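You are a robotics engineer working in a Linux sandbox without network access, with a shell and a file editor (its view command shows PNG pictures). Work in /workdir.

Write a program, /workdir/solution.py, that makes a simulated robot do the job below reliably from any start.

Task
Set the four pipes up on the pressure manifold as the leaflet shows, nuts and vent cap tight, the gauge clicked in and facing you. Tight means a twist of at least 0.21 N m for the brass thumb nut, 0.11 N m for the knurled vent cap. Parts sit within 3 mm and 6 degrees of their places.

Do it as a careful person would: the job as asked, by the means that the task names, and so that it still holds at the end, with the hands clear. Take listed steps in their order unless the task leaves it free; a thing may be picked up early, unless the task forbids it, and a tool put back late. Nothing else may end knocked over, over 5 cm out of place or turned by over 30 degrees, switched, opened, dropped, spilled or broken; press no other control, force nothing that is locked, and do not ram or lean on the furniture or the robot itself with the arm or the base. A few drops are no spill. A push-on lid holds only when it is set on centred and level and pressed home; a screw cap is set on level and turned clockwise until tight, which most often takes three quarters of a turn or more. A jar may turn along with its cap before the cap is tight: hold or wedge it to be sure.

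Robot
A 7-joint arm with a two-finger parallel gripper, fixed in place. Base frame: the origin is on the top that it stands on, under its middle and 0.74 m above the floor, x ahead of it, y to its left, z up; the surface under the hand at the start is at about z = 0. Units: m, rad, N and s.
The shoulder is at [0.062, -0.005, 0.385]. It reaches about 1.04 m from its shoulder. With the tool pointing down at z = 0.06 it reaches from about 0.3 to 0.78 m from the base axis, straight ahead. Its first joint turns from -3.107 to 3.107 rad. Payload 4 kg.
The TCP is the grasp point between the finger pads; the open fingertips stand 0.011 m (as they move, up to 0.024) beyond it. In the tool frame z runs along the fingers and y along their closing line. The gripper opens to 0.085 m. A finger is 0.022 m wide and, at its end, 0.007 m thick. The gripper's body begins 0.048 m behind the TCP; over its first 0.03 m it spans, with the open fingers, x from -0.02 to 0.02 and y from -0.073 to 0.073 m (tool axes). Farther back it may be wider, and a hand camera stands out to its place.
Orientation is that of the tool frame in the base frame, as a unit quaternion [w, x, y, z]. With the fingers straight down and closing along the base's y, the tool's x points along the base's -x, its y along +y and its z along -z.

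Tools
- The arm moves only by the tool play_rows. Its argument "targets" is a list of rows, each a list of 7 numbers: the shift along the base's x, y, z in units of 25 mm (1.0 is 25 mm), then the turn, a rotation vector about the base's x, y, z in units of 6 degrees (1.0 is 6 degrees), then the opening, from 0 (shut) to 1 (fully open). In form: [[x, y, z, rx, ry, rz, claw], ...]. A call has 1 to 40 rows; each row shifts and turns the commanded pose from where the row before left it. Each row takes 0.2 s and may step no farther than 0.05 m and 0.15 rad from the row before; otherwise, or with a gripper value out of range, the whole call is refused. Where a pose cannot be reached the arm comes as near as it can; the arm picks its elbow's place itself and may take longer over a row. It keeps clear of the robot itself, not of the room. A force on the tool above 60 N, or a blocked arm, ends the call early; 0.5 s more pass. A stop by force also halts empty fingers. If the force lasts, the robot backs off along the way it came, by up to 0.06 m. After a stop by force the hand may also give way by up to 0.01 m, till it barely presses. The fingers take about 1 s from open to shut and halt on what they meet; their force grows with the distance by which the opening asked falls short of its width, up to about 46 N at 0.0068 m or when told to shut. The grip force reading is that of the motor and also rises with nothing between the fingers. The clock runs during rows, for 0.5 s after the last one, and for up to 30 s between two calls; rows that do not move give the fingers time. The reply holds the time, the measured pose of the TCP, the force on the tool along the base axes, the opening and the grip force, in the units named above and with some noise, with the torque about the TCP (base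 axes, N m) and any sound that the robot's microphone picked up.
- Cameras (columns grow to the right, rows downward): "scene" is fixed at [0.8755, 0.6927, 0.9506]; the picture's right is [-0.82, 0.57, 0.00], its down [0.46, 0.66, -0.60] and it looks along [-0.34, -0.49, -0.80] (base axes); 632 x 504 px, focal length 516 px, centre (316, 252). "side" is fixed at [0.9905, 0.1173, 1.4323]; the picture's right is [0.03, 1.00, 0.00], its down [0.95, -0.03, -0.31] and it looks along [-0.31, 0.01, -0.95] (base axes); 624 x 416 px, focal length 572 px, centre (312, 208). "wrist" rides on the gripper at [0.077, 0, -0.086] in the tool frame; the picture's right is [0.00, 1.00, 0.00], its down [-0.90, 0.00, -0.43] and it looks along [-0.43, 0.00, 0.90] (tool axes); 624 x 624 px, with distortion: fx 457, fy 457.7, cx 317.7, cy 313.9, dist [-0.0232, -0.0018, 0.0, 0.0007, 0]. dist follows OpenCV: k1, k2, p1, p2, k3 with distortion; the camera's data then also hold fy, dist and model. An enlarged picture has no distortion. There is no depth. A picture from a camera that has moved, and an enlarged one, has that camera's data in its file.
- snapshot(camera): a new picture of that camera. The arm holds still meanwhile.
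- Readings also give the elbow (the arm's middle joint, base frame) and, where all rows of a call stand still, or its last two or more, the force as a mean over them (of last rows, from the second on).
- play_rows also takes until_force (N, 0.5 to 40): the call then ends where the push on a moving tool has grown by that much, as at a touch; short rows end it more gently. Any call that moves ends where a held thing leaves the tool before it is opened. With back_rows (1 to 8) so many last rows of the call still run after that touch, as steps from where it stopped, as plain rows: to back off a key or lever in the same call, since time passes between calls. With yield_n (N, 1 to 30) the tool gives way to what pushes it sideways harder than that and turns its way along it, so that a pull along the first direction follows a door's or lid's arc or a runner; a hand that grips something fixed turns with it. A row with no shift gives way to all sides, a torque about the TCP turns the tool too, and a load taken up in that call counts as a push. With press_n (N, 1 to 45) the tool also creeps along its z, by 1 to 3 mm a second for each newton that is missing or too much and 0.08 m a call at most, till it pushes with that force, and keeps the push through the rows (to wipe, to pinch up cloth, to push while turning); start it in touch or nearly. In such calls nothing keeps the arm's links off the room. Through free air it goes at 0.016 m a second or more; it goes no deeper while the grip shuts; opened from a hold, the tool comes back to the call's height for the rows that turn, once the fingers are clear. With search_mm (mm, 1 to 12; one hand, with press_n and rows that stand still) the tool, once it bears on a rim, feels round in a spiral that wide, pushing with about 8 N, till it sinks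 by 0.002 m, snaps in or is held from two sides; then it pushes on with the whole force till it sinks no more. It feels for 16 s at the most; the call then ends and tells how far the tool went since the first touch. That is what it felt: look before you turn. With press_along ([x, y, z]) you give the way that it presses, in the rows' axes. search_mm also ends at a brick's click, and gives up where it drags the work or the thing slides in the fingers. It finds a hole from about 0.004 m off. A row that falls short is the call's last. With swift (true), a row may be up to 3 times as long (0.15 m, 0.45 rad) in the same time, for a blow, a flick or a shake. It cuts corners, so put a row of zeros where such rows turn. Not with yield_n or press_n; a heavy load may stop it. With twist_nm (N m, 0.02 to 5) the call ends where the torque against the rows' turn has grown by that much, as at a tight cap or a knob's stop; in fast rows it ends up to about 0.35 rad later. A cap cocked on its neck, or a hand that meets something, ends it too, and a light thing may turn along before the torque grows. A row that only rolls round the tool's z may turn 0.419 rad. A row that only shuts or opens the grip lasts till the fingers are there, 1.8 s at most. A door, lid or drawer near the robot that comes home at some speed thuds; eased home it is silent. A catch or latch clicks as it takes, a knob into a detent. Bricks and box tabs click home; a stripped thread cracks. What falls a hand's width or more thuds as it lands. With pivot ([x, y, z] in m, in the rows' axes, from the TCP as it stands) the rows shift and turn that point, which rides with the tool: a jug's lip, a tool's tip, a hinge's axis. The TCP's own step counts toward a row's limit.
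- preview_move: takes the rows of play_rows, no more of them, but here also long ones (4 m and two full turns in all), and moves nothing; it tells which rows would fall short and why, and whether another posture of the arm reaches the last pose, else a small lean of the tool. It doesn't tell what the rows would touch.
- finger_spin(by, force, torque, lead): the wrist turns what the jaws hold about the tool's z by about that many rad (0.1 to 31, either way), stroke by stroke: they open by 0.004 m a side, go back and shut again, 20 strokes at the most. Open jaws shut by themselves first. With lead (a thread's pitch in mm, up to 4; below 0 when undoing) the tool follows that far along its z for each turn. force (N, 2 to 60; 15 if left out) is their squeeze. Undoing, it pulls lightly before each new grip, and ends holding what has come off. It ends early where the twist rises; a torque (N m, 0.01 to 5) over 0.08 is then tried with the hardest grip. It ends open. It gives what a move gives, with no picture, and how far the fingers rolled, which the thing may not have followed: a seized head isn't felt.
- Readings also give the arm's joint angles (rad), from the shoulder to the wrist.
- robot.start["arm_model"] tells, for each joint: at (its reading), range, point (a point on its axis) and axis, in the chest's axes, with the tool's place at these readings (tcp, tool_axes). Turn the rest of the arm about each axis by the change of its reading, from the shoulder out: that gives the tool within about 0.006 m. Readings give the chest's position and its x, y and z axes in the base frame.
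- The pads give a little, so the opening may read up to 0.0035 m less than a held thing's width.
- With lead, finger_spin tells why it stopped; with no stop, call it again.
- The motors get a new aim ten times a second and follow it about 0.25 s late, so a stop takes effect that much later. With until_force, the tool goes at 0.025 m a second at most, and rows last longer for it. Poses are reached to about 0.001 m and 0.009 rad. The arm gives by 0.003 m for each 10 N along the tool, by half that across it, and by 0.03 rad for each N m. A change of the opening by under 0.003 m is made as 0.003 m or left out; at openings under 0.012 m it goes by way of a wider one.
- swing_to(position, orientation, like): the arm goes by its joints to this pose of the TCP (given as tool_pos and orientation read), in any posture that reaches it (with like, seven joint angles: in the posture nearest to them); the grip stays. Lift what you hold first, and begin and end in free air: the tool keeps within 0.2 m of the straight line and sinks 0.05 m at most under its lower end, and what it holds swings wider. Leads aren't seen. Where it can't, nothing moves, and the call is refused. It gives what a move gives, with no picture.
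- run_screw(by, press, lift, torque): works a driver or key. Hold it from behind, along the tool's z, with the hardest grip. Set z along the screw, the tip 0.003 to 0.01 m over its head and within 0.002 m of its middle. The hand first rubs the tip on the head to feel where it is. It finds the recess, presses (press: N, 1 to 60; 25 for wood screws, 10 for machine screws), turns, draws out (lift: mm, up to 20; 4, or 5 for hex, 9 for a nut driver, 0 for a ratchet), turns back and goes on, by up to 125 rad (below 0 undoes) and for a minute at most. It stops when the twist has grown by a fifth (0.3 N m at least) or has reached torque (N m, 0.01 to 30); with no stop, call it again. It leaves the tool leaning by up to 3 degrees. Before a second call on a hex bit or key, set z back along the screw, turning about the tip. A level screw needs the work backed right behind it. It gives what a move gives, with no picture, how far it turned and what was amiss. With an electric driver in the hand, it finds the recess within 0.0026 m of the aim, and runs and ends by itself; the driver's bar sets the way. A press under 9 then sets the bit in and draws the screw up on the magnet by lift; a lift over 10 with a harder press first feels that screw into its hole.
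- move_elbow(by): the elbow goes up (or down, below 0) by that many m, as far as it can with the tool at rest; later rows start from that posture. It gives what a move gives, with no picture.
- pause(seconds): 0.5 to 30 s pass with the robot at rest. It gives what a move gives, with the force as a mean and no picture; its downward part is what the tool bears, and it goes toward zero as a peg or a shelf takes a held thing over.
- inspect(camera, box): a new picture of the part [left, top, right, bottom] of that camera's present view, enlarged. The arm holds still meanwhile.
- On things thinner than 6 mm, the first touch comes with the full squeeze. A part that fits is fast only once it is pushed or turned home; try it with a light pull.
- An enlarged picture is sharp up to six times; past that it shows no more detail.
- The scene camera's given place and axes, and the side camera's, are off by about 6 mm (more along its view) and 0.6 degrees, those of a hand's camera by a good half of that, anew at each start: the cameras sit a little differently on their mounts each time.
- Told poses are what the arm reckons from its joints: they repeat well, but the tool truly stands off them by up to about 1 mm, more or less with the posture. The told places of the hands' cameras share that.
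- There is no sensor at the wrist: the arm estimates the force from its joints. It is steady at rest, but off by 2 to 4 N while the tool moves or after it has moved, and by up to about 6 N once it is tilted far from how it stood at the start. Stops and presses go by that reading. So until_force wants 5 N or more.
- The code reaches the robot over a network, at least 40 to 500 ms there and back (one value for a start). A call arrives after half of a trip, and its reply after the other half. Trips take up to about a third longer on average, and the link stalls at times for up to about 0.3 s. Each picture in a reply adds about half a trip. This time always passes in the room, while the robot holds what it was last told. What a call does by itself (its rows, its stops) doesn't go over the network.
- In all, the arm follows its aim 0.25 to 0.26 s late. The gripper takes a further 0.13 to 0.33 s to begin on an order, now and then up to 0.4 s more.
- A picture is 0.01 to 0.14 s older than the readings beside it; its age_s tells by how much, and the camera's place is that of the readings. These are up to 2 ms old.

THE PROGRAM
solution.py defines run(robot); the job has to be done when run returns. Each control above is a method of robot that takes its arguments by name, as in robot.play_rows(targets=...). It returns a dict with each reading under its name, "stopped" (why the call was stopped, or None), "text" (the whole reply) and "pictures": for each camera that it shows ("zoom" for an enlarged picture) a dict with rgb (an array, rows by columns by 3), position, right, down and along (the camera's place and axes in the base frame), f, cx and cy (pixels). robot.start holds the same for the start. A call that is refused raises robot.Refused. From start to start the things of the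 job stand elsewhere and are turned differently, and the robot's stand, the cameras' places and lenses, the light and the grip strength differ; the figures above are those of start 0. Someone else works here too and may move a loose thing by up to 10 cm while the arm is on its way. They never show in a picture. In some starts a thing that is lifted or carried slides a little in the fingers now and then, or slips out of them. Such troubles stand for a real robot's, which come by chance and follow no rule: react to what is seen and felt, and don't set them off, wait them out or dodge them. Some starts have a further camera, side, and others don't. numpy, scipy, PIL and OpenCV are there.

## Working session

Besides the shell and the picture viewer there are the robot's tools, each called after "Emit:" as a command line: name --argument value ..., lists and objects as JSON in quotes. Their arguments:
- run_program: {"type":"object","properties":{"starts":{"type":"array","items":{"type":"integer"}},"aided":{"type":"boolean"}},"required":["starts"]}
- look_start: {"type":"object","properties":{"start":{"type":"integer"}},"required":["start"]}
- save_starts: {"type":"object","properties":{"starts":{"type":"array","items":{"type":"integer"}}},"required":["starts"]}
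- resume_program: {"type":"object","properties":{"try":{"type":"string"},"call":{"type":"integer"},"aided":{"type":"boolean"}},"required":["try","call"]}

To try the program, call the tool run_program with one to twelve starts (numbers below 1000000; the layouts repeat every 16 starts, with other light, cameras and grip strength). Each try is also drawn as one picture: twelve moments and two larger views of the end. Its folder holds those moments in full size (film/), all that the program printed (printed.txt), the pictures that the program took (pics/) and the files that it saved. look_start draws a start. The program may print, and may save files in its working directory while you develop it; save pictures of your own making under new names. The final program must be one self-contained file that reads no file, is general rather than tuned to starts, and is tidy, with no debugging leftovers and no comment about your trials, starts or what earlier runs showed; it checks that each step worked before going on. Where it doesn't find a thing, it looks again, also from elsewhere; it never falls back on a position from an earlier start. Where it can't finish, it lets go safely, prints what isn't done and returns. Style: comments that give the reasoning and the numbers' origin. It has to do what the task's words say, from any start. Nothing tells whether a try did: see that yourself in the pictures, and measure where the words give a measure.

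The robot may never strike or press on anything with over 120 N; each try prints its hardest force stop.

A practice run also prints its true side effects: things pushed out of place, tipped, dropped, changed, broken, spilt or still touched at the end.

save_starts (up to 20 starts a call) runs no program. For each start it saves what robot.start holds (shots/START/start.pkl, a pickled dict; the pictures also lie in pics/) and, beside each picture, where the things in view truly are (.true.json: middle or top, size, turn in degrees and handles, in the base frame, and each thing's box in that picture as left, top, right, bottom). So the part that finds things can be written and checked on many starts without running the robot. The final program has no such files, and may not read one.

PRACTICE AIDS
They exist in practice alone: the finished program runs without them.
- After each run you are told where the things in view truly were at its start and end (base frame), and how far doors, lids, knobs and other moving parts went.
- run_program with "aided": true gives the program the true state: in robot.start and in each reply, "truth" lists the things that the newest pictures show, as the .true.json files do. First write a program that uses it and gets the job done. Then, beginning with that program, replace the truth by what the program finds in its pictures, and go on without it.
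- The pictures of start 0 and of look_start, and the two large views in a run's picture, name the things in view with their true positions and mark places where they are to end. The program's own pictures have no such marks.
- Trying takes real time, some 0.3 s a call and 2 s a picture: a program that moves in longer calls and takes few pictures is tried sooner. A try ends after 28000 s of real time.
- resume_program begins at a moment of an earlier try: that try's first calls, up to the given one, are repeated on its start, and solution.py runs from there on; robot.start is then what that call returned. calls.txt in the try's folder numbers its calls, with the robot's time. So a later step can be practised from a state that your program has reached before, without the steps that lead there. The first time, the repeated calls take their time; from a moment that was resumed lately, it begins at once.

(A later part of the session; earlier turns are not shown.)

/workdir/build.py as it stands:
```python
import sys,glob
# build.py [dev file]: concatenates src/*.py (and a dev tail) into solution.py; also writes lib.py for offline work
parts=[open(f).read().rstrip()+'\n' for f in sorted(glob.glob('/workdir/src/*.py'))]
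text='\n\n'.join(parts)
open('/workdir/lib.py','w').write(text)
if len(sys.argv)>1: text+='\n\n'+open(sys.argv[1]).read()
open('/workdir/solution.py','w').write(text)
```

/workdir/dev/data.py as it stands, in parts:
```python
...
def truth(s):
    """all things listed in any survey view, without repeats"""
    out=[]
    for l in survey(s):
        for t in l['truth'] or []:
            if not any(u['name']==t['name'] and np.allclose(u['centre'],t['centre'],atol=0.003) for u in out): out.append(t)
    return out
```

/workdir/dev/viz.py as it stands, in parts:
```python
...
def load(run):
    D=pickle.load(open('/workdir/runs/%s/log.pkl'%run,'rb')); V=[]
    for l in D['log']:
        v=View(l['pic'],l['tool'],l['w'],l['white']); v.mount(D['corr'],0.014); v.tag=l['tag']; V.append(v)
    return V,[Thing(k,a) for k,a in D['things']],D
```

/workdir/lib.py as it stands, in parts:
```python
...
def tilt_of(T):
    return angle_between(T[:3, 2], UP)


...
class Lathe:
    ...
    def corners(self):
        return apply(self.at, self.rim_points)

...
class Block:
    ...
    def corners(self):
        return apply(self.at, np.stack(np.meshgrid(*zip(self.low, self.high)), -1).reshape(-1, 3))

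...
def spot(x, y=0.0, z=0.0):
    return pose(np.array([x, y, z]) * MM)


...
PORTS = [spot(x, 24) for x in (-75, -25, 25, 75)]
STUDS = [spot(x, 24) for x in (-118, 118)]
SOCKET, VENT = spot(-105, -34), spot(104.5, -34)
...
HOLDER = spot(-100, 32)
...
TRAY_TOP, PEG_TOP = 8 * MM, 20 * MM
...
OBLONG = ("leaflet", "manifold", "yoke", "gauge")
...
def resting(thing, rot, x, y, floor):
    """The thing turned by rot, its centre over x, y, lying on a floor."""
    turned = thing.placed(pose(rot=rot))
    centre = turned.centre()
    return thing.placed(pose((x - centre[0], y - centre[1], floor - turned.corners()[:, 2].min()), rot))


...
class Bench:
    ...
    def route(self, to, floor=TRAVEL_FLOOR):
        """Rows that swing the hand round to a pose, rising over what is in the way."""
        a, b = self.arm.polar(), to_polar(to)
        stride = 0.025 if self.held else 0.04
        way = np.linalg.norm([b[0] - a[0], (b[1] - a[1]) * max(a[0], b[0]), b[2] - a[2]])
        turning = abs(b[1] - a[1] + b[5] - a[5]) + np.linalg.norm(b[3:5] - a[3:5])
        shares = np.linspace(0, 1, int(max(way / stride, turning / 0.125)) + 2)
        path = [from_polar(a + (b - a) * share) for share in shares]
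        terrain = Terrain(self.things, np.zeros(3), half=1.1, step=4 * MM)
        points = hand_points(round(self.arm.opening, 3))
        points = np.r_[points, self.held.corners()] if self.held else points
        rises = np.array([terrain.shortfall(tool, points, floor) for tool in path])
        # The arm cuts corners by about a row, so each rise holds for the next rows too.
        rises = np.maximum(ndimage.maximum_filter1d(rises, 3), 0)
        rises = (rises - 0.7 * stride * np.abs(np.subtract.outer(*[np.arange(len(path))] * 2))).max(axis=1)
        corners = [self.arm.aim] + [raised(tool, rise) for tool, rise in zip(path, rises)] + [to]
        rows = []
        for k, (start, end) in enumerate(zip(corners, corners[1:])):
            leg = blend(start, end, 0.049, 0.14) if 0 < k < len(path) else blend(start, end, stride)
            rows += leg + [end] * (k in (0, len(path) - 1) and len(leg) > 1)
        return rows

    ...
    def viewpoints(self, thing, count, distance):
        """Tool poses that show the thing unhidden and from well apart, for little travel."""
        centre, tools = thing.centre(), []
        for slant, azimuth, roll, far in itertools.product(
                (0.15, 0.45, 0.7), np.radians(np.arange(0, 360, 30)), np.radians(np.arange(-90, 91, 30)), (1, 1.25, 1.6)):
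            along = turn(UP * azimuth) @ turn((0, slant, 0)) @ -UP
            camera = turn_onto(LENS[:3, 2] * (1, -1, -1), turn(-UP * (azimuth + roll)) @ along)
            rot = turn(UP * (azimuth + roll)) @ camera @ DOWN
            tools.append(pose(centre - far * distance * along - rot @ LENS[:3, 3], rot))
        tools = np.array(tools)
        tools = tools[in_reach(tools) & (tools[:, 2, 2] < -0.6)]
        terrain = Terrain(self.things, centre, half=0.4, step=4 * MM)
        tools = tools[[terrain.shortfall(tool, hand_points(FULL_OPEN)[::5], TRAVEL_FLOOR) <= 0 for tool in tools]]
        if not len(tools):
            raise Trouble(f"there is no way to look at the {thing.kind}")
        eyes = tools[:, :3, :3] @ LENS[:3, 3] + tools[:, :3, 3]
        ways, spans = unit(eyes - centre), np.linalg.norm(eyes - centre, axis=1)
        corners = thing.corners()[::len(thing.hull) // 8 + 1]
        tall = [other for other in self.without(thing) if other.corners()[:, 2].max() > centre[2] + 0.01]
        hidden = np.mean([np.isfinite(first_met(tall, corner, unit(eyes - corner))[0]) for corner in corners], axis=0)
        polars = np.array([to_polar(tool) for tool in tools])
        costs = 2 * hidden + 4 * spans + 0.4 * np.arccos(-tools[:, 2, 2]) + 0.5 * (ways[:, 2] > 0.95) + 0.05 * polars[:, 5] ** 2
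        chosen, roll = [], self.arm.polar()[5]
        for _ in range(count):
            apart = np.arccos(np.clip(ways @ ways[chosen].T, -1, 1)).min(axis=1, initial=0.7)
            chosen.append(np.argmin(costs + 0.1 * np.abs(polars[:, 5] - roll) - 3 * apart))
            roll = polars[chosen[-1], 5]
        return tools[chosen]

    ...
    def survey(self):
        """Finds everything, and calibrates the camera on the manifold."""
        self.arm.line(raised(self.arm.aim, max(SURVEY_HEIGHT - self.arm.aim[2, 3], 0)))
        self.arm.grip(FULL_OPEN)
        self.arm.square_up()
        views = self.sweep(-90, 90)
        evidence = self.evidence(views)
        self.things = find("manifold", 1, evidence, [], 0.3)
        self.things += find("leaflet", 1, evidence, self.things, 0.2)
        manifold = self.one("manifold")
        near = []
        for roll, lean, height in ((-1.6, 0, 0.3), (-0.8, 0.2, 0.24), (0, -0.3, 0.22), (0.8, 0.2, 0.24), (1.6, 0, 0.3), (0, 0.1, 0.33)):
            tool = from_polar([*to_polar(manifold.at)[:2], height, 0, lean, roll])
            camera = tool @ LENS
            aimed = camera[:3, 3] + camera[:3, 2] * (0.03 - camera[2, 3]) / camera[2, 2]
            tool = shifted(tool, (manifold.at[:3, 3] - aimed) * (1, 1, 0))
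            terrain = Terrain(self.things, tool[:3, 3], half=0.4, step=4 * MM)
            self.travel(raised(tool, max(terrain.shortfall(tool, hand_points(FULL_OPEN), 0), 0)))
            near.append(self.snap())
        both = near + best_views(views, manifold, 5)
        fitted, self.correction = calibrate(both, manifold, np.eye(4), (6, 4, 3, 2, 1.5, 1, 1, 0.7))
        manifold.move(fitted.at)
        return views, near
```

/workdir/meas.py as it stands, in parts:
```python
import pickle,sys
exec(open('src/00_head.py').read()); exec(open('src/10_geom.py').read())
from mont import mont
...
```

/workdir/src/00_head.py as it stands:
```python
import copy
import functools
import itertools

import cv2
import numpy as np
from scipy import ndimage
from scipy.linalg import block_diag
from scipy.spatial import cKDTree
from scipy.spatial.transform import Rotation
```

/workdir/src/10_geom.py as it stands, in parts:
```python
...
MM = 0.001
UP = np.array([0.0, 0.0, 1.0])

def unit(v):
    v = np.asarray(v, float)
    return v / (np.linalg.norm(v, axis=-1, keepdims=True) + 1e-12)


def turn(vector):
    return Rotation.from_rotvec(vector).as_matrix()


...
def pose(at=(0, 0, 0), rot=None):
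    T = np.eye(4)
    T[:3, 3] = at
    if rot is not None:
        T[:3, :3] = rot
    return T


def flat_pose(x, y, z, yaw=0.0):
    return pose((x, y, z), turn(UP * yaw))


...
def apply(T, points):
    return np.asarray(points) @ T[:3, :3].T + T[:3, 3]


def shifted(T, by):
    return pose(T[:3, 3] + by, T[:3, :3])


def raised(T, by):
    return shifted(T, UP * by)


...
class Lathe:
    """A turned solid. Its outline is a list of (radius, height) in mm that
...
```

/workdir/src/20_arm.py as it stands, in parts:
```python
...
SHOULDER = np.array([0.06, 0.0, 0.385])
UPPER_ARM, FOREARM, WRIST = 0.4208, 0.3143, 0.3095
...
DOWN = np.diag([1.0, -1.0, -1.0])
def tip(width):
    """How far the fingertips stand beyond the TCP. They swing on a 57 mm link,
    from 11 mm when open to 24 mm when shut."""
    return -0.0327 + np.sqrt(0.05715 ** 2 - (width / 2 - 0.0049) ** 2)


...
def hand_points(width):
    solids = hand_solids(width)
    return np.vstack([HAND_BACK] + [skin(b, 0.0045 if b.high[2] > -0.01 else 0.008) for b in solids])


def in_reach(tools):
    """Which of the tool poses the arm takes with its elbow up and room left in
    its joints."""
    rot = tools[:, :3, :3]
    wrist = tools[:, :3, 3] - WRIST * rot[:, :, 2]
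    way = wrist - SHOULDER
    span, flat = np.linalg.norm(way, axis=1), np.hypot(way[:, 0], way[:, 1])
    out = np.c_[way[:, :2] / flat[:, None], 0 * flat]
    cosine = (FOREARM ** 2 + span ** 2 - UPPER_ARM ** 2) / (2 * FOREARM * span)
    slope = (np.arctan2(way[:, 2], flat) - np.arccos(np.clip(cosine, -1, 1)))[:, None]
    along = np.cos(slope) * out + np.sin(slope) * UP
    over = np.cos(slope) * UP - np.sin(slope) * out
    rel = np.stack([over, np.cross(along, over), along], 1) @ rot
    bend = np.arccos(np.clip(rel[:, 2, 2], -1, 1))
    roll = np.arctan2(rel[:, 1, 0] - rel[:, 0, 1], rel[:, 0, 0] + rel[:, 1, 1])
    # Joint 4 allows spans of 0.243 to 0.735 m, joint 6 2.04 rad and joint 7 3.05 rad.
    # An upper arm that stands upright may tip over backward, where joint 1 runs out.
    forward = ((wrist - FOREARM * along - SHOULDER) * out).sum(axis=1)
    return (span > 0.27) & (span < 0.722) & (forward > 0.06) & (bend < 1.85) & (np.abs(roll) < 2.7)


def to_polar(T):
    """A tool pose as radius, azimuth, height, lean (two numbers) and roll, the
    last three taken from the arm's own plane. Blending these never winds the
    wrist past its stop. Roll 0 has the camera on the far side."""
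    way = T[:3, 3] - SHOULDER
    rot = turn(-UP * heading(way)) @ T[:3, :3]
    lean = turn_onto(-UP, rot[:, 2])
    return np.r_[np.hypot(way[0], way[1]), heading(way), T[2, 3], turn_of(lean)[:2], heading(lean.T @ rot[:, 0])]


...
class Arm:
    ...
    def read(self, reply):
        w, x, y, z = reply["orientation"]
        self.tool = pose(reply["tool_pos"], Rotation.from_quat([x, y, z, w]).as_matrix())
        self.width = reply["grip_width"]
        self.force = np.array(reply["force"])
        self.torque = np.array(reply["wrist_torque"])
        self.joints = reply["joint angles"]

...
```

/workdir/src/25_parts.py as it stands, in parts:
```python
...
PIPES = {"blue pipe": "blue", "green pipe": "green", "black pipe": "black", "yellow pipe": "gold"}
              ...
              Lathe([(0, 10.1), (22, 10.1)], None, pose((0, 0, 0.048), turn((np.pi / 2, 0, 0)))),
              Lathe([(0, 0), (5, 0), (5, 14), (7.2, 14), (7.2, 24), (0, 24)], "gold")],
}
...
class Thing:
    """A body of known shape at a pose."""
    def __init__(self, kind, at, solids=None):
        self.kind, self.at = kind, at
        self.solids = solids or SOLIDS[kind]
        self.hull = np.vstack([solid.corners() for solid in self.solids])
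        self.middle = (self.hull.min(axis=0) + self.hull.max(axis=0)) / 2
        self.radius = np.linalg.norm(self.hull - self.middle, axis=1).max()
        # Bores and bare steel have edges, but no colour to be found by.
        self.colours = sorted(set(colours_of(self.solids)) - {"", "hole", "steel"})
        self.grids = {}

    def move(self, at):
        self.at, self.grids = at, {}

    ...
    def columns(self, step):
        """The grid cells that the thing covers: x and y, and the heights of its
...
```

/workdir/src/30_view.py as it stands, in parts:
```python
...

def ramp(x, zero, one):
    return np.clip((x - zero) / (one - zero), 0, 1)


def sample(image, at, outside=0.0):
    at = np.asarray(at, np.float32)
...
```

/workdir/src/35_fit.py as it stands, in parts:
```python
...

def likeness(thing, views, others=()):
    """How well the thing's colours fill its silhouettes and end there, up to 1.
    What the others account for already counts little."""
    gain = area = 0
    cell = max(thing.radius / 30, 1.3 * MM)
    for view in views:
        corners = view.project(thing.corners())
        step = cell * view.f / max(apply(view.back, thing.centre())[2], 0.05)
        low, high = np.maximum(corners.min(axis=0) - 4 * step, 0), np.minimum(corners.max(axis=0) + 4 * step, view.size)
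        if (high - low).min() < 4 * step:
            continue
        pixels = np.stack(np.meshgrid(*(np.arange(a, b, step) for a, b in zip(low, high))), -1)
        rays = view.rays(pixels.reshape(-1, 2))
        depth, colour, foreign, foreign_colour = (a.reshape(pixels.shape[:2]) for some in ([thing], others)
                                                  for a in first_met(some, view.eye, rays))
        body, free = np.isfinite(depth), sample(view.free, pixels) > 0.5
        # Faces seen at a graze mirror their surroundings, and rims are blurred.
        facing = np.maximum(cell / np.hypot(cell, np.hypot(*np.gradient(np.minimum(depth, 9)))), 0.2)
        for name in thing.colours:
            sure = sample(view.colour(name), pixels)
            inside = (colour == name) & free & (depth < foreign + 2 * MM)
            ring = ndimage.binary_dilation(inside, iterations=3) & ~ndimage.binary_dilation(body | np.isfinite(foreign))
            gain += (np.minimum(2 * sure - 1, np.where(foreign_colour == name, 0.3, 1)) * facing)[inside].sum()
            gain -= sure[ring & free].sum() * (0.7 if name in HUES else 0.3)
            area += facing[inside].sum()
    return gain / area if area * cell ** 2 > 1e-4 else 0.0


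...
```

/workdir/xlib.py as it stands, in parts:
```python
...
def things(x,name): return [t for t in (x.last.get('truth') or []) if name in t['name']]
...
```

View /workdir/dbg/a.png

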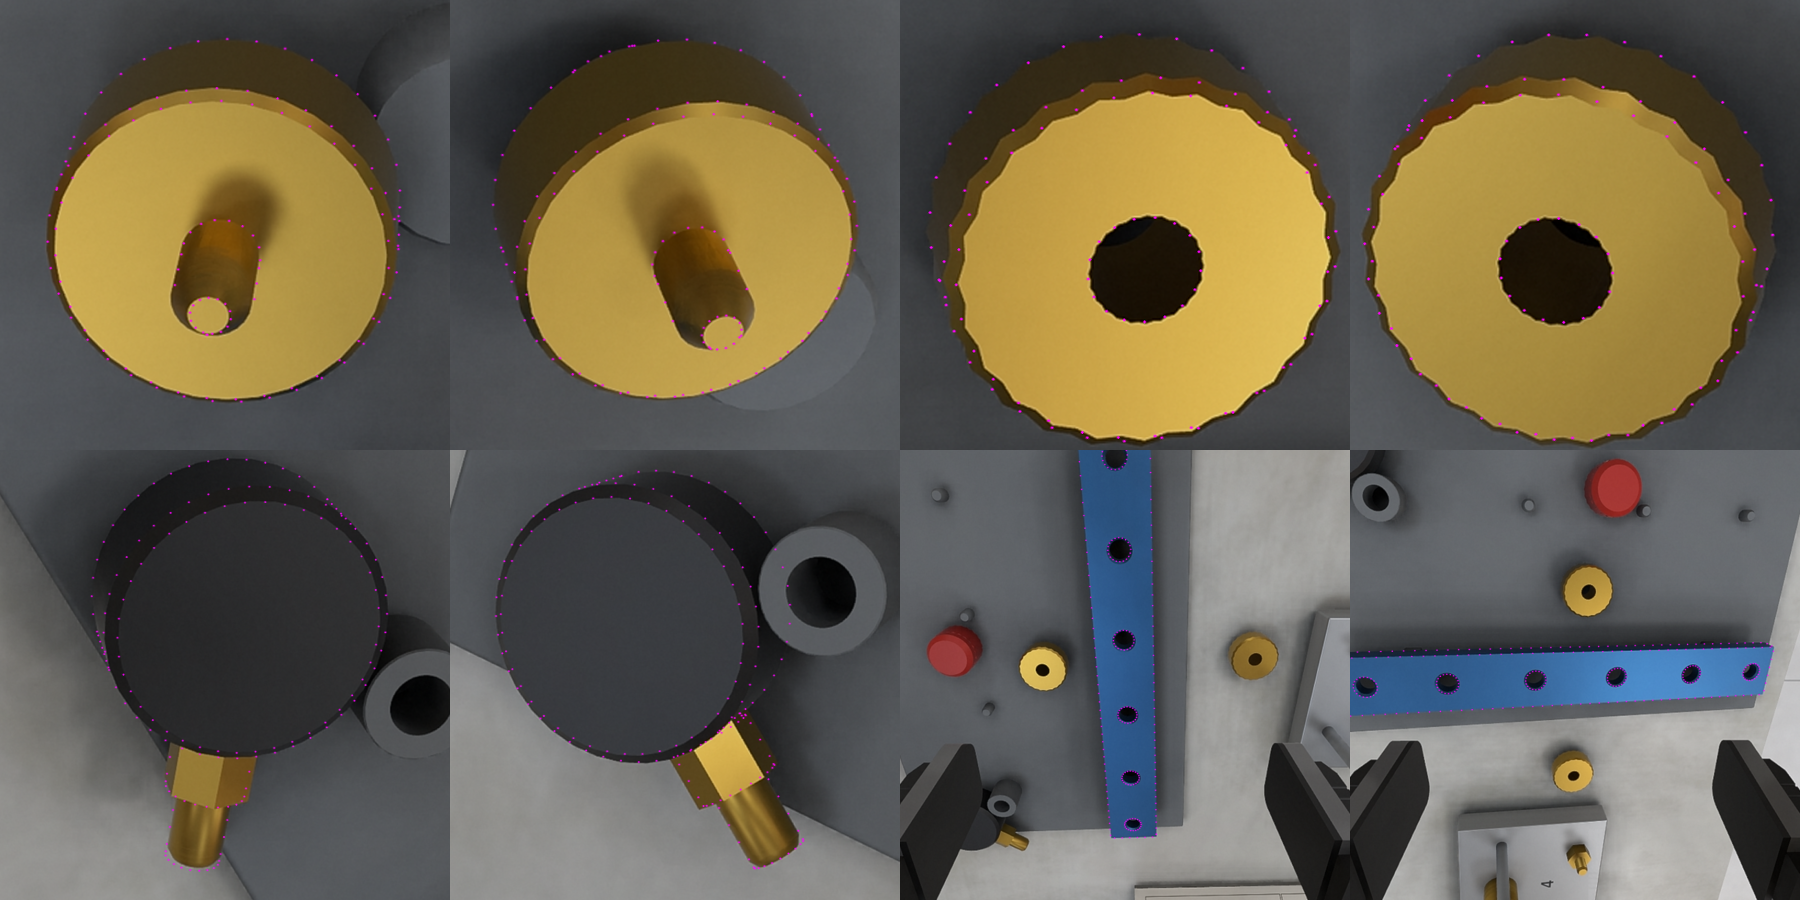

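```bash
cd /workdir && python3 - <<'E'
p='src/25_parts.py'; s=open(p).read()
s=s.replace('Lathe([(0, 0), (5, 0), (5, 14), (7.2, 14)','Lathe([(0, 0), (4, 0), (5, 1.2), (5, 14), (7.2, 14)')
s=s.replace('''        self.grids = {}

    def move''','''        self.grids = {}
        self.seated = False

    def move''')
open(p,'w').write(s)

p='src/20_arm.py'; s=open(p).read()
a=s.index('def in_reach'); b=s.index('def to_polar')
s=s[:a]+'''def posture(tools):
    """The arm at each of the tool poses, with its elbow up: the places of wrist
    and elbow, and a cost that grows as the joints near their stops."""
    rot = tools[:, :3, :3]
    wrist = tools[:, :3, 3] - WRIST * rot[:, :, 2]
    way = wrist - SHOULDER
    span, flat = np.linalg.norm(way, axis=1), np.hypot(way[:, 0], way[:, 1])
    out = np.c_[way[:, :2] / flat[:, None], 0 * flat]
    cosine = (FOREARM ** 2 + span ** 2 - UPPER_ARM ** 2) / (2 * FOREARM * span)
    slope = (np.arctan2(way[:, 2], flat) - np.arccos(np.clip(cosine, -1, 1)))[:, None]
    along = np.cos(slope) * out + np.sin(slope) * UP
    over = np.cos(slope) * UP - np.sin(slope) * out
    elbow = wrist - FOREARM * along
    rel = np.stack([over, np.cross(along, over), along], 1) @ rot
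    bend = np.arccos(np.clip(rel[:, 2, 2], -1, 1))
    roll = np.arctan2(rel[:, 1, 0] - rel[:, 0, 1], rel[:, 0, 0] + rel[:, 1, 1])
    # Joint 4 allows spans of 0.243 to 0.735 m, joint 6 2.04 rad and joint 7 3.05 rad.
    # An upper arm that stands upright may tip over backward, where joint 1 runs out.
    forward = ((elbow - SHOULDER) * out).sum(axis=1)
    limits = np.array([ramp(span, 0.3, 0.27), ramp(span, 0.69, 0.725), ramp(forward, 0.1, 0.06),
                       ramp(bend, 1.6, 1.85), ramp(np.abs(roll), 2.3, 2.7)])
    return wrist, elbow, np.where(limits.max(axis=0) < 1, 0.3 * limits.sum(axis=0) + 0.03 * roll ** 2, np.inf)


'''+s[b:]
open(p,'w').write(s)

p='src/30_view.py'; s=open(p).read()
s=s.replace('''def ramp(x, zero, one):
    return np.clip((x - zero) / (one - zero), 0, 1)


''','')
open(p,'w').write(s)
p='src/10_geom.py'; s=open(p).read()
s=s.replace('''def unit(v):''','''def ramp(x, zero, one):
    return np.clip((x - zero) / (one - zero), 0, 1)


def unit(v):''')
s=s.replace('''def shifted(T, by):
    return pose(T[:3, 3] + by, T[:3, :3])
''','''def shifted(T, by):
    """A pose, or a stack of poses, moved along the base's axes."""
    moved = np.array(T)
    moved[..., :3, 3] += by
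    return moved
''')
open(p,'w').write(s)
p='src/35_fit.py'; s=open(p).read()
s=s.replace("def likeness(thing, views, others=()):","def likeness(thing, views, others=(), unseen=0.0):")
s=s.replace("return gain / area if area * cell ** 2 > 1e-4 else 0.0","return gain / area if area * cell ** 2 > 1e-4 else unseen")
open(p,'w').write(s)
E
cat > src/45_room.py <<'E'
# ---------------------------------------------------------------------------
# Room for the hand
# ---------------------------------------------------------------------------

def widened(heights, cells):
    return cv2.dilate(heights, cv2.getStructuringElement(cv2.MORPH_ELLIPSE, (2 * int(round(cells)) + 1,) * 2))


class Terrain:
    """A height map of the things round a place, or without one a coarse map of
    the whole table. The hand comes and goes straight up and down, so a pose
    that is over the map has a free way too."""

    MARGINS = np.array([20, 12, 8, 6, 4, 3, 2, 1, 0]) * MM

    def __init__(self, things, centre=None):
        half, self.step = (1.1, 4 * MM) if centre is None else (0.36, MM)
        centre = np.zeros(2) if centre is None else centre[:2]
        self.things, self.size = things, int(2 * half / self.step)
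        self.low = np.round((centre - half) / self.step) * self.step
        heights = np.zeros(self.size ** 2, np.float32)
        for thing in things:
            if np.abs(thing.centre()[:2] - centre).max() < half + thing.radius:
                xy, top, _ = thing.columns(self.step)
                np.maximum.at(heights, self.cells(xy), top)
        self.heights = heights.reshape(self.size, self.size)
        self.heights[[0, -1]] = self.heights[:, [0, -1]] = 0
        self.maps = {}

    def cells(self, points):
        cells = np.clip(np.round((points[..., :2] - self.low) / self.step).astype(int), 0, self.size - 1)
        return cells[..., 0] * self.size + cells[..., 1]

    def under(self, points, margin=0.0):
        """The greatest height within a margin of each point."""
        if margin not in self.maps:
            self.maps[margin] = widened(self.heights, margin / self.step).ravel()
        return self.maps[margin][self.cells(points)]

    def room(self, tools, opening):
        """The widest margin that the hand keeps at each tool pose; below 0 where it touches."""
        points = hand_points(round(opening, 3))
        # The fingertips' places are known best, so they may pass closest over things.
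        sag = 0.7 * MM + 4 * MM * ramp(tip(opening) - points[:, 2], 0.01, 0.045)
        room = np.full(len(tools), self.MARGINS[0])
        for first in range(0, len(tools), 200):
            some = tools[first:first + 200]
            world = (points @ some[:, :3, :3].transpose(0, 2, 1) + some[:, None, :3, 3] - np.outer(sag, UP)).reshape(-1, 3)
            which = first + np.repeat(np.arange(len(some)), len(points))
            for margin, less in zip(self.MARGINS, np.r_[self.MARGINS[1:], -MM]):
                low = world[:, 2] < self.under(world, margin)
                which, world = which[low], world[low]
                room[which] = less
        return room

    def cramp(self, tools, opening):
        """A cost for having little room."""
        room = self.room(tools, opening)
        return np.where(room < 0, np.inf, np.interp(room / MM, (0, 2, 4, 8, 20), (1.5, 0.6, 0.3, 0.1, 0)))

    @functools.cached_property
    def table(self):
        return self if self.step > MM else Terrain(self.things)

    def strain(self, tools):
        """A cost for the arm's posture; without end where its limbs, 0.1 m thick, would touch something."""
        wrist, elbow, cost = posture(tools)
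        limbs = np.concatenate([np.linspace(end, elbow, 7) for end in (wrist, SHOULDER + 0 * wrist)])
        return np.where((limbs[..., 2] - 0.065 > self.table.under(limbs, 0.05)).all(axis=0), cost, np.inf)

    def shortfall(self, tool, points, floor):
        """How far the tool has to rise for the points to pass well over everything, and over `floor`."""
        world = apply(tool, points)
        return (np.maximum(self.under(world, 0.02) + 0.025, floor) - world[:, 2]).max()
E
cat > src/47_grips.py <<'E'
# ---------------------------------------------------------------------------
# Choosing grips
# ---------------------------------------------------------------------------

# For each kind, in mm: its width between the pads; the stretch of its side that
# the pads bear on; and how far the fingertips may reach past that stretch's
# middle. Last comes the most that the hand may lean against the part's axis.
HOLDS = {"stopper": (36, (12, 25), (6, 2.5), 180), "nut": (29.6, (6, 15), (4.5, 2), 180),
         "cap": (27.4, (1, 17), (6, 2), 180), "gauge": (48, (-10, 8), (7, 2), 180), "yoke": (34, (0, 10), (4, 1.5), 15)}
HOLDS.update({pipe: (32, (54, 90), (12, 6), 90) for pipe in PIPES})
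# A gasket is taken by its wall, since it squashes out of a grip from outside.
# The flat pad in its bore makes the 5.5 mm wall 10.4 mm wide. At an opening of
# 18 mm, the inner finger (22 x 7 mm) stands in the middle of the 26 mm bore.
WALL, WALL_OPENING = 10.4 * MM, 18 * MM
# The gap left at each pad on the way in or out, and what a narrow one costs.
GAPS = {7 * MM: 0.0, 4 * MM: 0.15, 2.5 * MM: 0.4}


def width_of(kind):
    return WALL if kind == "gasket" else HOLDS[kind][0] * MM


@functools.lru_cache(None)
def grips_of(kind):
    """The ways to hold a kind, as tool poses in its frame, and a cost for each."""
    if kind == "gasket":
        rots = [turn((np.radians(lean), 0, 0)) @ DOWN for lean in (0, 6, -6)]
        centre = np.array([0, WALL_OPENING / 2 + 3.5 * MM, tip(WALL_OPENING) - 0.3 * MM])
        return (np.array([pose(UP * 1.5 * MM - rot @ (centre * (1, -1, 1)), rot) for rot in rots]), np.array([0, 0.5, 0.5]))
    width, (low, high), depths, most = HOLDS[kind]
    frames = {np.eye(4).tobytes(): 0.0}
    grips, costs = [], []
    for lean, aside, depth in itertools.product(range(-165, 181, 15), (0, -5, 5), depths):
        rot = turn((0, np.radians(lean), 0)) @ DOWN
        # The grip is the better, the longer the line of contact that lies on the pad.
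        line = np.outer(np.linspace(low - high, high - low, 40) / 2, rot[2]) + (aside, 0, -depth)
        contact = (high - low) * ((np.abs(line[:, 0]) < 10) & (line[:, 2] < -0.5)).mean()
        if abs(lean) <= most and contact > 5:
            grips.append(pose(MM * UP * (low + high) / 2 + rot @ (-aside * MM, 0, depth * MM - tip(width * MM)), rot))
            costs.append(0.6 * ramp(contact, min(0.9 * (high - low), 25), 4) + 0.02 * abs(aside))
    if kind == "gauge":
        # Its case is a drum with its back up, and any diameter clear of the stem will do.
        case = pose((0, 0, 0.048), turn((-np.pi / 2, 0, 0)))
        yaws = [(side + by, abs(by) / 200) for side in (-90, 90) for by in range(-45, 46, 15)]
        grips = [case @ flat_pose(0, 0, 0, np.radians(yaw)) @ grip for yaw, _ in yaws for grip in grips]
        costs = [cost + more for _, more in yaws for cost in costs]
    return np.array(grips), np.array(costs)


@functools.lru_cache(None)
def symmetries(kind):
    """The turns that leave a kind looking the same."""
    yaws = {"gauge": [0], "yoke": [0, 180]}.get(kind, range(0, 360, 10))
    flips = [np.eye(4)]
    if kind in PIPES or kind == "gasket":
        flips.append(pose(2 * Thing(kind, np.eye(4)).middle, DOWN))
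    return np.array([flat_pose(0, 0, 0, np.radians(yaw)) @ flip for yaw in yaws for flip in flips])


def way_in(kind, tools):
    """The direction from which the fingers slide over a part: from above, along
    the pads. Into a gasket's bore they have to go along its axis."""
    closing = tools[..., :3, 1]
    return -tools[..., :3, 2] if kind == "gasket" else unit(UP - closing * closing[..., 2:])


# A way to have the hand on a thing: the thing's pose, the tool's, and the opening on the way in or out.
Way = collections.namedtuple("Way", "at tool opening")


class Access:
    """For each grip of a kind, the best way to have it on a thing at one pose, and its cost."""

    def __init__(self, kind, at, terrain, gaps=GAPS):
        grips, _ = grips_of(kind)
        self.twins = at @ symmetries(kind)
        self.tools = self.twins[None] @ grips[:, None]
        rises, slants = self.tools[..., 2, 2], np.abs(self.tools[..., 2, 1])
        some = np.nonzero((rises < -0.4) & (slants < (0.6 if kind == "gasket" else 0.22)))
        tools = self.tools[some]
        # The arm has to reach it at the height of travel, too.
        strain = terrain.strain(tools) + 0.3 * posture(raised(tools, 0.13))[2]
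        strain += 0.5 * np.arccos(np.clip(-rises[some], -1, 1)) ** 2 + 3 * slants[some] ** 2
        some, tools, strain = tuple(index[strain < 9] for index in some), tools[strain < 9], strain[strain < 9]
        openings = {WALL_OPENING: 0.0} if kind == "gasket" else {width_of(kind) + 2 * gap: gaps[gap] for gap in gaps}
        self.openings = list(openings)
        costs = np.full((*rises.shape, len(openings)), np.inf)
        before = shifted(tools, 0.02 * way_in(kind, tools))
        for k, opening in enumerate(openings):
            costs[(*some, k)] = strain + openings[opening] + np.maximum(terrain.cramp(tools, opening), terrain.cramp(before, opening))
        self.best = costs.reshape(len(grips), -1).argmin(axis=1)
        self.costs = costs.min(axis=(1, 2))

    def way(self, grip):
        twin, opening = divmod(self.best[grip], len(self.openings))
        return Way(self.twins[twin], self.tools[grip, twin], self.openings[opening])
E
sed -i '/frames = {np.eye/d' src/47_grips.py
sed -i 's/^import copy/import collections\nimport copy/' src/00_head.py
```

```text
(no output)
```

```bash
cd /workdir && python3 - <<'E'
p='src/47_grips.py'; s=open(p).read()
a=s.index('        rots = [turn((np.radians(lean), 0, 0))'); b=s.index('    width, (low, high), depths')
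s=s[:a]+'''        return (np.array([pose((0, side * (WALL_OPENING / 2 + 3.5 * MM), tip(WALL_OPENING) + 0.9 * MM), DOWN)
                          for side in (-1, 1)]), np.zeros(2))
'''+s[b:]
open(p,'w').write(s)
E
cat > src/48_plans.py <<'E'
# ---------------------------------------------------------------------------
# Planning: from where a part lies to its place, putting it down on the way if need be
# ---------------------------------------------------------------------------

# The tilts (degrees) at which a part stays put when it is set down for a new grip.
STATION_TILTS = {"stopper": (0, 61), "nut": (0, 90), "cap": (0, 90), "gauge": (-90,)}
# What it costs to put a part down and take it anew.
REGRIP = 0.6


def clearings(thing, others, table, count=2):
    """Level, free places within easy reach, as x, y and height. `table` holds
    points known to lie on the table, so all between them does, too."""
    terrain = Terrain(others)
    xy = terrain.low + terrain.step * np.moveaxis(np.indices(terrain.heights.shape), 0, -1)
    on_table = np.zeros(terrain.heights.shape, np.uint8)
    cv2.fillConvexPoly(on_table, cv2.convexHull(np.int32((table - terrain.low)[:, ::-1] / terrain.step)), 1)

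    def distance(free):
        return ndimage.distance_transform_edt(free) * terrain.step

    level = np.maximum(*(distance((np.abs(terrain.heights - floor) < 2 * MM) & (on_table > 0)) for floor in (0, TRAY_TOP)))
    merit = (3 * np.minimum(level, thing.radius + 0.035) + np.minimum(distance(terrain.heights < 0.035), 0.12)
             + 0.5 * np.minimum(distance(terrain.heights < 0.16), 0.2) - 0.1 * np.linalg.norm(xy - thing.centre()[:2], axis=2)
             - np.maximum(np.abs(np.linalg.norm(xy - SHOULDER[:2], axis=2) - 0.5), 0.06))
    merit[level < thing.radius + 0.008] = -np.inf
    found = []
    while len(found) < count and np.isfinite(merit.max()):
        best = np.unravel_index(merit.argmax(), merit.shape)
        found.append((*xy[best], TRAY_TOP * (terrain.heights[best] > 4 * MM)))
        merit[np.linalg.norm(xy - xy[best], axis=2) < 0.15] = -np.inf
    return found


def stations(thing, others, table):
    """Poses in which the thing may be set down, each as an Access."""
    found = []
    for x, y, floor in clearings(thing, others, table):
        terrain = Terrain(others, np.array([x, y]))
        for tilt in STATION_TILTS.get(thing.kind, (0,)):
            for yaw in range(0, 360, 30) if tilt or thing.kind in OBLONG else (0,):
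                rot = turn(UP * np.radians(yaw)) @ turn((np.radians(tilt), 0, 0))
                found.append(Access(thing.kind, resting(thing, rot, x, y, floor).at, terrain, {7 * MM: 0.0}))
    return found


def lean_costs(kind, goal):
    """Parts go in best with the hand in line. A nut has to be: it is spun about the tool's axis."""
    grips, _ = grips_of(kind)
    leans = np.arccos(np.clip(-grips[:, 2, 2], -1, 1))
    if kind == "nut":
        return np.where((leans < 0.01) & (np.abs(grips[:, 0, 3]) < MM), 0, np.inf)
    return 1.5 * leans ** 2


def plan(thing, goal, others, table):
    """The first move on the cheapest way to the goal: the Way to take the thing,
    the Way to leave it, and whether that is at the goal. None if there is no way."""
    kind, grip_costs = thing.kind, grips_of(thing.kind)[1]
    start = Access(kind, thing.at, Terrain(others, thing.centre()))
    end = Access(kind, goal, Terrain(others, goal[:3, 3]))
    # For each grip: what the rest of the way costs once the thing is held in it, and where it goes next.
    to_go, ends = end.costs + lean_costs(kind, goal), np.full(len(grip_costs), end)
    if (start.costs + grip_costs + to_go).min() > (start.costs + grip_costs).min() + (to_go + grip_costs).min() + REGRIP:
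        stops = stations(thing, others, table)
        if kind == "gauge":
            stops += gauge_stands(others)
        for stop in stops * 3:
            via = stop.costs + REGRIP + (stop.costs + grip_costs + to_go).min()
            ends[via < to_go] = stop
            to_go = np.minimum(via, to_go)
    total = start.costs + grip_costs + to_go
    grip = total.argmin()
    plan.cost = total[grip]
    return (start.way(grip), ends[grip].way(grip), ends[grip] is end) if np.isfinite(total[grip]) else None


def gauge_stands(others):
    """The gauge stands upright only in the holder on the tray."""
    holder = next(thing for thing in others if thing.kind == "yoke tray").at @ HOLDER @ spot(0, 0, 12)
    terrain = Terrain(others, holder[:3, 3])
    return [Access("gauge", holder @ flat_pose(0, 0, 0, np.radians(yaw)), terrain, {7 * MM: 0.0}) for yaw in range(0, 360, 30)]
E
cat dev/data.py dev/percep.py
```

```text
import pickle,glob,json,numpy as np
def rundir(s): return '/workdir/runs/%s_start%d'%('021' if s==0 else '022' if s<9 else '023',s)
def survey(s): return pickle.load(open(rundir(s)+'/log.pkl','rb'))
def truth(s):
    """all things listed in any survey view, without repeats"""
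    out=[]
    for l in survey(s):
        for t in l['truth'] or []:
            if not any(u['name']==t['name'] and np.allclose(u['centre'],t['centre'],atol=0.003) for u in out): out.append(t)
    return out
import sys,time; sys.path[:0]=['/workdir','/workdir/dev']
from data import *
from viz import *
def go(s,verbose=False):
    t0=time.time()
    V=[View(l['pic'],l['tool'],l['w']) for l in survey(s)]
    E=Evidence(V,(-0.1,-0.8),(1.05,0.8))
    m=find('manifold',1,E,[],0.3)[0]
    m,c=calibrate(best_views(V,m,8),m,np.eye(4),(5,3,2,1.5,1,1,1))
    for v in V: v.mount(c,0.02)
    E=Evidence(V,(-0.1,-0.8),(1.05,0.8))
    lf=find('leaflet',1,E,[m],0.2)
    known=[m]+lf; out='%d '%s
    if lf:
        l=lf[0]; o,q=read_order(l,V); rel=inverse(m.at)@l.at
        out+='leaflet %.2f rel %s order %s %.0f'%(l.share,np.round(np.r_[rel[:2,3]*1e3,np.degrees(heading(rel[:3,0]))]),''.join(x[:3] for x in o),q)
        for v in V: v.hide(apply(l.at,l.solids[0].corners()),6)
    E=Evidence(V,(-0.1,-0.8),(1.05,0.8))
    T=truth(s); names={'gasket':'gasket','stopper':'stopper','nut':'nut','yoke':'yoke'}
    for kind,n in [('yoke',1),('gauge',1)]+[(p,1) for p in PIPES]+[('stopper',4),('nut',2),('gasket',4),('cap',1)]:
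        f=find(kind,n,E,known,0.5); known+=f
        if len(f)<n: out+=' | MISSING %s'%kind
        for x in f:
            tt=[t for t in T if kind.split()[0] in t['name']]; tl=np.degrees(tilt_of(x.at))
            if tt:
                t=min(tt,key=lambda t:np.linalg.norm(t['centre']-x.centre())); e=np.linalg.norm(t['centre']-x.centre())*1e3
                et=abs(tl-t['tilt']) if 'pipe' not in kind else min(abs(tl-t['tilt']),abs(180-tl-t['tilt']))
                if e>6 or et>10 or x.share<0.7: out+=' | %s e%.0f tilt %.0f/%d sh%.2f'%(kind,e,tl,t['tilt'],x.share)
            else: out+=' | %s z%.0f t%.0f sh%.2f'%(kind,x.centre()[2]*1e3,tl,x.share)
    g=np.array([x.centre() for x in known if x.kind=='gasket'])
    row=flat_pose(*g.mean(0),heading(np.linalg.svd(g-g.mean(0))[2][0]))
    t1=find_tray('gasket tray',row,75,V,known); t2=find_tray('yoke tray',[x for x in known if x.kind=='yoke'][0].at,-65,V,known)
    out+=' | trays %.2f %.2f %s'%(t1.support,t2.support,np.round(apply(inverse(t1.at),g.mean(0))*1e3))
    known+=[t1,t2]
    print(out,'%.0fs'%(time.time()-t0),flush=True)
    pickle.dump([(k.kind,k.at) for k in known]+[('corr',c)],open('/tmp/known%d.pkl'%s,'wb'))
    return V,known
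if __name__=='__main__':
    for s in sys.argv[1:]: V,known=go(int(s))
```

```bash
cd /workdir && sed -i 's/tools = tools\[in_reach(tools) \& /tools = tools[np.isfinite(posture(tools)[2]) \& /; s/Terrain(self.things, centre, half=0.4, step=4 \* MM)/Terrain(self.things)/; s/Terrain(self.things, np.zeros(3), half=1.1, step=4 \* MM)/Terrain(self.things)/; s/Terrain(self.things, tool\[:3, 3\], half=0.4, step=4 \* MM)/Terrain(self.things)/' src/50_bench.py && python3 build.py dev/survey1.py && ls /tmp/known*.pkl | wc -l
cat > dev/plans.py <<'E'
import sys,time,pickle; sys.path[:0]=['/workdir','/workdir/dev']
from lib import *
def known(s):
    K=[Thing(k,a) for k,a in pickle.load(open('/tmp/known%d.pkl'%s,'rb')) if k!='corr']
    for t in K:
        if t.kind in('cap','nut','stopper') and (tilt_of(t.at)<0.22 or t.kind=='cap' and tilt_of(t.at)>2.8):
            z=t.corners()[:,2].min(); t.move(resting(t,np.eye(3),*t.centre()[:2],0.008 if z>0.003 else 0).at)
    return K
def deg(a): return int(round(np.degrees(a)))
def go(s):
    t0=time.time(); K=known(s); m=K[0]; table=np.vstack([t.corners()[:,:2] for t in K]); out='%d:'%s
    steps=[('gasket',PORTS[i]@spot(0,0,20)) for i in range(4)]+[(p,PORTS[i]@spot(0,0,23)) for i,p in enumerate(PIPES)]+[('stopper',PORTS[i]@spot(0,0,101)) for i in range(4)]
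    steps+=[('yoke',spot(0,24,128))]+[('nut',a@spot(0,0,139)) for a in STUDS]+[('cap',VENT@spot(0,0,30)),('gauge',SOCKET@spot(0,0,24))]
    for kind,g in steps:
        t=next((t for t in K if t.kind==kind and not t.seated),None); goal=m.at@g
        if t is None: out+=' NO '+kind; continue
        if kind!='gasket':
            txt=''
            for hop in range(4):
                r=plan(t,goal,[o for o in K if o is not t],table)
                if r is None: txt+='FAIL r%.2f'%np.hypot(*t.centre()[:2]); break
                a,b,fin=r
                if hop==0: c=plan.cost
                txt+='(%d>%d%s)'%(deg(np.pi-tilt_of(a.tool)),deg(np.pi-tilt_of(b.tool)),'' if fin else '@%d'%deg(tilt_of(b.at)))
                t.move(b.at)
                if fin: break
            if txt!='(0>0)' or c>1.5: out+=' %s%s%.1f'%(kind.split()[0],txt,c)
        t.move(goal); t.seated=True
    print(out,'%.0fs'%(time.time()-t0),flush=True)
if __name__=='__main__':
    for s in sys.argv[1:]: go(int(s))
E
(python3 dev/plans.py 0 1 2 3 4 5 6 7 > /tmp/a.txt 2>&1 &) ; timeout 560 python3 dev/plans.py 8 9 10 11 12 13 14 15 > /tmp/b.txt 2>&1; cat /tmp/a.txt /tmp/b.txt
```

```text
16
0: NO gasket NO green pipe yellow(30>60@0)(0>0)1.5 cap(15>15)0.9 gaugeFAIL r0.720.9 17s
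1: NO gasket blue(15>15)0.2 yoke(1>0)0.2 nut(13>0)0.1 cap(15>15)0.4 gaugeFAIL r0.600.4 19s
2: NO blue pipe green(45>45@0)(0>0)1.3 yellow(15>15)0.3 stopper(15>15)0.3 stopper(52>0)0.5 yoke(1>0)0.1 nut(19>0)0.2 cap(15>15)0.3 gaugeFAIL r0.660.3 16s
3: blue(45>45@0)(0>0)1.5 green(45>45@0)(0>0)1.2 yellow(30>30)0.9 stopper(15>15)0.3 stopper(15>15)0.3 nut(20>30@0)(0>0)1.0 cap(15>15)0.4 gauge(39>45@0)(0>0)1.9 23s
4: black(1>0)0.0 yoke(1>0)0.1 cap(15>15)0.5 gaugeFAIL r0.760.5 17s
5: green(45>45@0)(0>0)1.3 black(60>30)1.3 yellow(15>15)0.5 stopper(30>30)1.1 stopper(15>15)0.3 yoke(1>0)0.1 cap(15>15)0.4 gaugeFAIL r0.420.4 19s
6: green(15>15)0.2 stopperFAIL r0.930.0 yoke(15>15)0.4 cap(15>15)0.4 gauge(40>60@0)(45>45@0)(30>30)3.8 20s
7: NO gasket blue(15>15)0.2 NO green pipe stopper(18>45@0)(0>0)1.0 yoke(2>0)0.2 cap(15>15)0.4 gaugeFAIL r0.620.4 18s
8: NO gasket NO green pipe yoke(1>0)0.1 nut(15>15@0)(0>0)0.8 cap(15>15)0.5 gaugeFAIL r0.770.5 19s
9: blue(15>15)0.2 yoke(1>0)0.1 nut(15>0)0.2 cap(15>15)0.4 gaugeFAIL r0.660.4 19s
10: NO gasket stopper(15>15)0.3 cap(15>15)0.3 gaugeFAIL r0.740.3 19s
11: yellow(45>45@0)(0>0)1.6 yoke(1>0)0.1 nut(15>15@0)(0>0)0.7 cap(15>15)0.4 gauge(21>60@0)(0>0)1.7 24s
12: yoke(1>0)0.1 nut(15>15@0)(0>0)0.8 nut(28>15@0)(0>0)1.6 cap(15>15)0.6 gauge(30>60@0)(0>0)1.7 27s
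13: NO blue pipe yoke(1>0)0.1 nut(6>60@0)(0>0)1.5 cap(15>15)0.4 gauge(30>60@0)(0>0)1.6 24s
14: black(3>0)0.0 yoke(1>0)0.2 nut(19>60@0)(0>0)1.7 cap(15>15)0.3 gauge(50>30)1.6 19s
15: NO gasket stopper(15>15)0.3 nut(15>15@0)(0>0)0.8 cap(15>15)0.5 gaugeFAIL r0.770.5 19s
```

```bash
cd /workdir && export OMP_NUM_THREADS=1 OPENBLAS_NUM_THREADS=1; (python3 dev/percep.py 0 1 2 3 4 5 6 7 > /tmp/a.txt 2>&1 &) ; timeout 570 python3 dev/percep.py 8 9 10 11 12 13 14 15 > /tmp/b.txt 2>&1; sleep 5; cat /tmp/a.txt /tmp/b.txt | cut -c1-330 | sed 's/leaflet.*order//'
```

```text
0  blugreblayel 7 | gauge z17 t90 sh0.94 | MISSING green pipe | MISSING gasket | cap z17 t0 sh0.99 | trays 0.82 0.79 [11. 74. 21.] 35s
1  blugreblayel 7 | gauge z8 t94 sh0.81 | MISSING gasket | cap z16 t180 sh0.99 | trays 0.76 0.71 [35. 75. 22.] 31s
2  blugreblayel 9 | gauge z14 t84 sh0.95 | MISSING blue pipe | stopper e4 tilt 137/0 sh0.94 | cap z17 t0 sh0.99 | trays 0.79 0.76 [ 1. 74. 21.] 27s
3  blugreblayel 14 | gauge z12 t84 sh0.95 | cap z17 t2 sh0.99 | trays 0.70 0.74 [-0. 74. 21.] 31s
4  blugreblayel 14 | gauge z15 t87 sh0.93 | cap z19 t2 sh0.98 | trays 0.67 0.70 [-1. 75. 21.] 27s
5  blugreblayel 7 | gauge z18 t90 sh0.91 | cap z17 t0 sh0.99 | trays 0.80 0.84 [ 1. 74. 22.] 25s
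6  | gauge z14 t100 sh0.83 | cap z16 t1 sh0.99 | trays 0.78 0.69 [ 1. 75. 22.] 21s
7  blugreblayel 0 | gauge z10 t90 sh0.97 | MISSING green pipe | MISSING gasket | cap z16 t180 sh0.99 | trays 0.76 0.84 [35. 75. 22.] 24s
8  | gauge z17 t90 sh0.94 | MISSING green pipe | MISSING gasket | cap z17 t1 sh0.98 | trays 0.80 0.74 [11. 74. 20.] 35s
9  blugreblayel 0 | gauge z9 t91 sh0.93 | cap z17 t0 sh0.98 | trays 0.80 0.76 [ 0. 75. 21.] 30s
10  blugreblayel 0 | gauge z13 t86 sh0.84 | MISSING gasket | cap z16 t179 sh0.99 | trays 0.77 0.78 [35. 75. 22.] 30s
11  blugreblayel 2 | gauge z14 t81 sh0.92 | cap z18 t0 sh0.97 | trays 0.78 0.78 [-1. 75. 21.] 29s
12  blugreblayel 7 | gauge z17 t90 sh0.95 | cap z18 t0 sh0.99 | trays 0.80 0.78 [-0. 75. 21.] 27s
13  blugreblayel 14 | gauge z16 t92 sh0.83 | MISSING blue pipe | cap z17 t0 sh0.99 | trays 0.78 0.78 [-0. 75. 21.] 24s
14  blugreblayel 12 | gauge z12 t79 sh0.95 | MISSING green pipe | MISSING black pipe | cap z17 t0 sh0.99 | trays 0.67 0.70 [-1. 76. 21.] 24s
15  blugreblayel 7 | gauge z17 t90 sh0.95 | MISSING gasket | cap z18 t0 sh0.99 | trays 0.80 0.79 [11. 75. 21.] 25s
```

```bash
cd /workdir && python3 - <<'E'
p='dev/plans.py'; s=open(p).read()
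s=s.replace("    return K\n","""    from data import truth
    for t in truth(s):
        kind=next((k for k in [*PIPES,'gasket','stopper','nut'] if k.split()[0] in t['name'] and ('pipe' in k)==('pipe' in t['name'])),None)
        if kind and not any(np.linalg.norm(x.centre()-t['centre'])<0.012 for x in K):
            x=Thing(kind,np.eye(4)); x.move(pose(np.array(t['centre'])-x.middle)); K.append(x)
    return K
""")
open(p,'w').write(s)
E
cat > /tmp/t10.py <<'E'
import sys; sys.path[:0]=['/workdir','/workdir/dev']
from plans import *
def cls(c):
    G,gc=grips_of('gauge'); th=np.degrees(np.arctan2(-G[:,2,2],-G[:,1,2])).round()
    ok=np.isfinite(c); 
    return '%d[%s]'%(ok.sum(),'' if not ok.any() else '%d..%d'%(th[ok].min(),th[ok].max()))
for s in range(16):
    K=known(s); m=K[0]; g=[t for t in K if t.kind=='gauge'][0]
    O=[t for t in K if t.kind in('manifold','leaflet','gasket tray','yoke tray')]
    for i,p in enumerate(PIPES): O+=[Thing(p,m.at@PORTS[i]@spot(0,0,23)),Thing('stopper',m.at@PORTS[i]@spot(0,0,101))]
    O+=[Thing('yoke',m.at@spot(0,24,128))]+[Thing('nut',m.at@a@spot(0,0,139)) for a in STUDS]
    goal=m.at@SOCKET@spot(0,0,24)
    st=Access('gauge',g.at,Terrain(O,g.centre())); en=Access('gauge',goal,Terrain(O,goal[:3,3]))
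    H=np.min([a.costs for a in gauge_stands(O)],axis=0); T=Terrain(O,goal[:3,3])
    S=np.min([Access('gauge',goal@flat_pose(0,0,0,np.radians(y)),T,{7*MM:0}).costs for y in range(0,360,30)],axis=0)
    h=[t for t in K if t.kind=='yoke tray'][0].at@HOLDER
    print(s,'dial z %.2f'%(-g.at[2,1]),'r %.2f'%np.hypot(*g.centre()[:2]),'start',cls(st.costs),'holder r%.2f'%np.hypot(*h[:2,3]),cls(H),'socket r%.2f'%np.hypot(*goal[:2,3]),cls(S),'end',cls(en.costs),'%.2f'%en.costs.min())
E
python3 /tmp/t10.py
```

```text
0 dial z -1.00 r 0.72 start 57[-41..0] holder r0.72 108[30..150] socket r0.56 104[30..150] end 19[75..120] 0.00
1 dial z 1.00 r 0.60 start 52[-180..-145] holder r0.56 108[30..150] socket r0.55 100[30..150] end 19[75..120] 0.00
2 dial z -0.94 r 0.67 start 50[0..69] holder r0.41 108[30..150] socket r0.63 78[30..150] end 29[75..105] 0.01
3 dial z -0.98 r 0.54 start 266[-35..59] holder r0.36 108[30..150] socket r0.63 106[30..150] end 31[75..120] 0.02
4 dial z -0.98 r 0.76 start 43[-59..51] holder r0.68 108[30..150] socket r0.57 104[30..150] end 19[75..120] 0.00
5 dial z -1.00 r 0.43 start 211[-51..59] holder r0.42 108[30..150] socket r0.63 80[30..150] end 29[75..105] 0.01
6 dial z 0.97 r 0.42 start 245[-180..169] holder r0.27 96[30..150] socket r0.58 108[30..150] end 41[75..120] 0.02
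7 dial z -1.00 r 0.62 start 257[-35..27] holder r0.58 108[30..150] socket r0.53 102[30..150] end 19[75..120] 0.00
8 dial z -1.00 r 0.77 start 124[-56..44] holder r0.71 108[30..150] socket r0.56 108[30..150] end 19[75..120] 0.01
9 dial z -1.00 r 0.67 start 232[-60..22] holder r0.50 108[30..150] socket r0.57 90[30..150] end 19[75..120] 0.00
10 dial z 0.98 r 0.74 start 78[-169..158] holder r0.57 108[30..150] socket r0.55 102[30..150] end 19[75..120] 0.00
11 dial z -0.98 r 0.76 start 107[11..56] holder r0.64 108[30..150] socket r0.53 106[30..150] end 19[75..120] 0.00
12 dial z -1.00 r 0.75 start 215[0..59] holder r0.72 108[30..150] socket r0.56 104[30..150] end 19[75..120] 0.00
13 dial z 1.00 r 0.61 start 435[-180..169] holder r0.60 108[30..150] socket r0.54 80[45..135] end 19[75..120] 0.00
14 dial z -0.97 r 0.81 start 77[15..74] holder r0.68 108[30..150] socket r0.61 108[30..150] end 53[75..135] 0.02
15 dial z -1.00 r 0.77 start 103[-59..-11] holder r0.71 108[30..150] socket r0.56 108[30..150] end 19[75..120] 0.00
```

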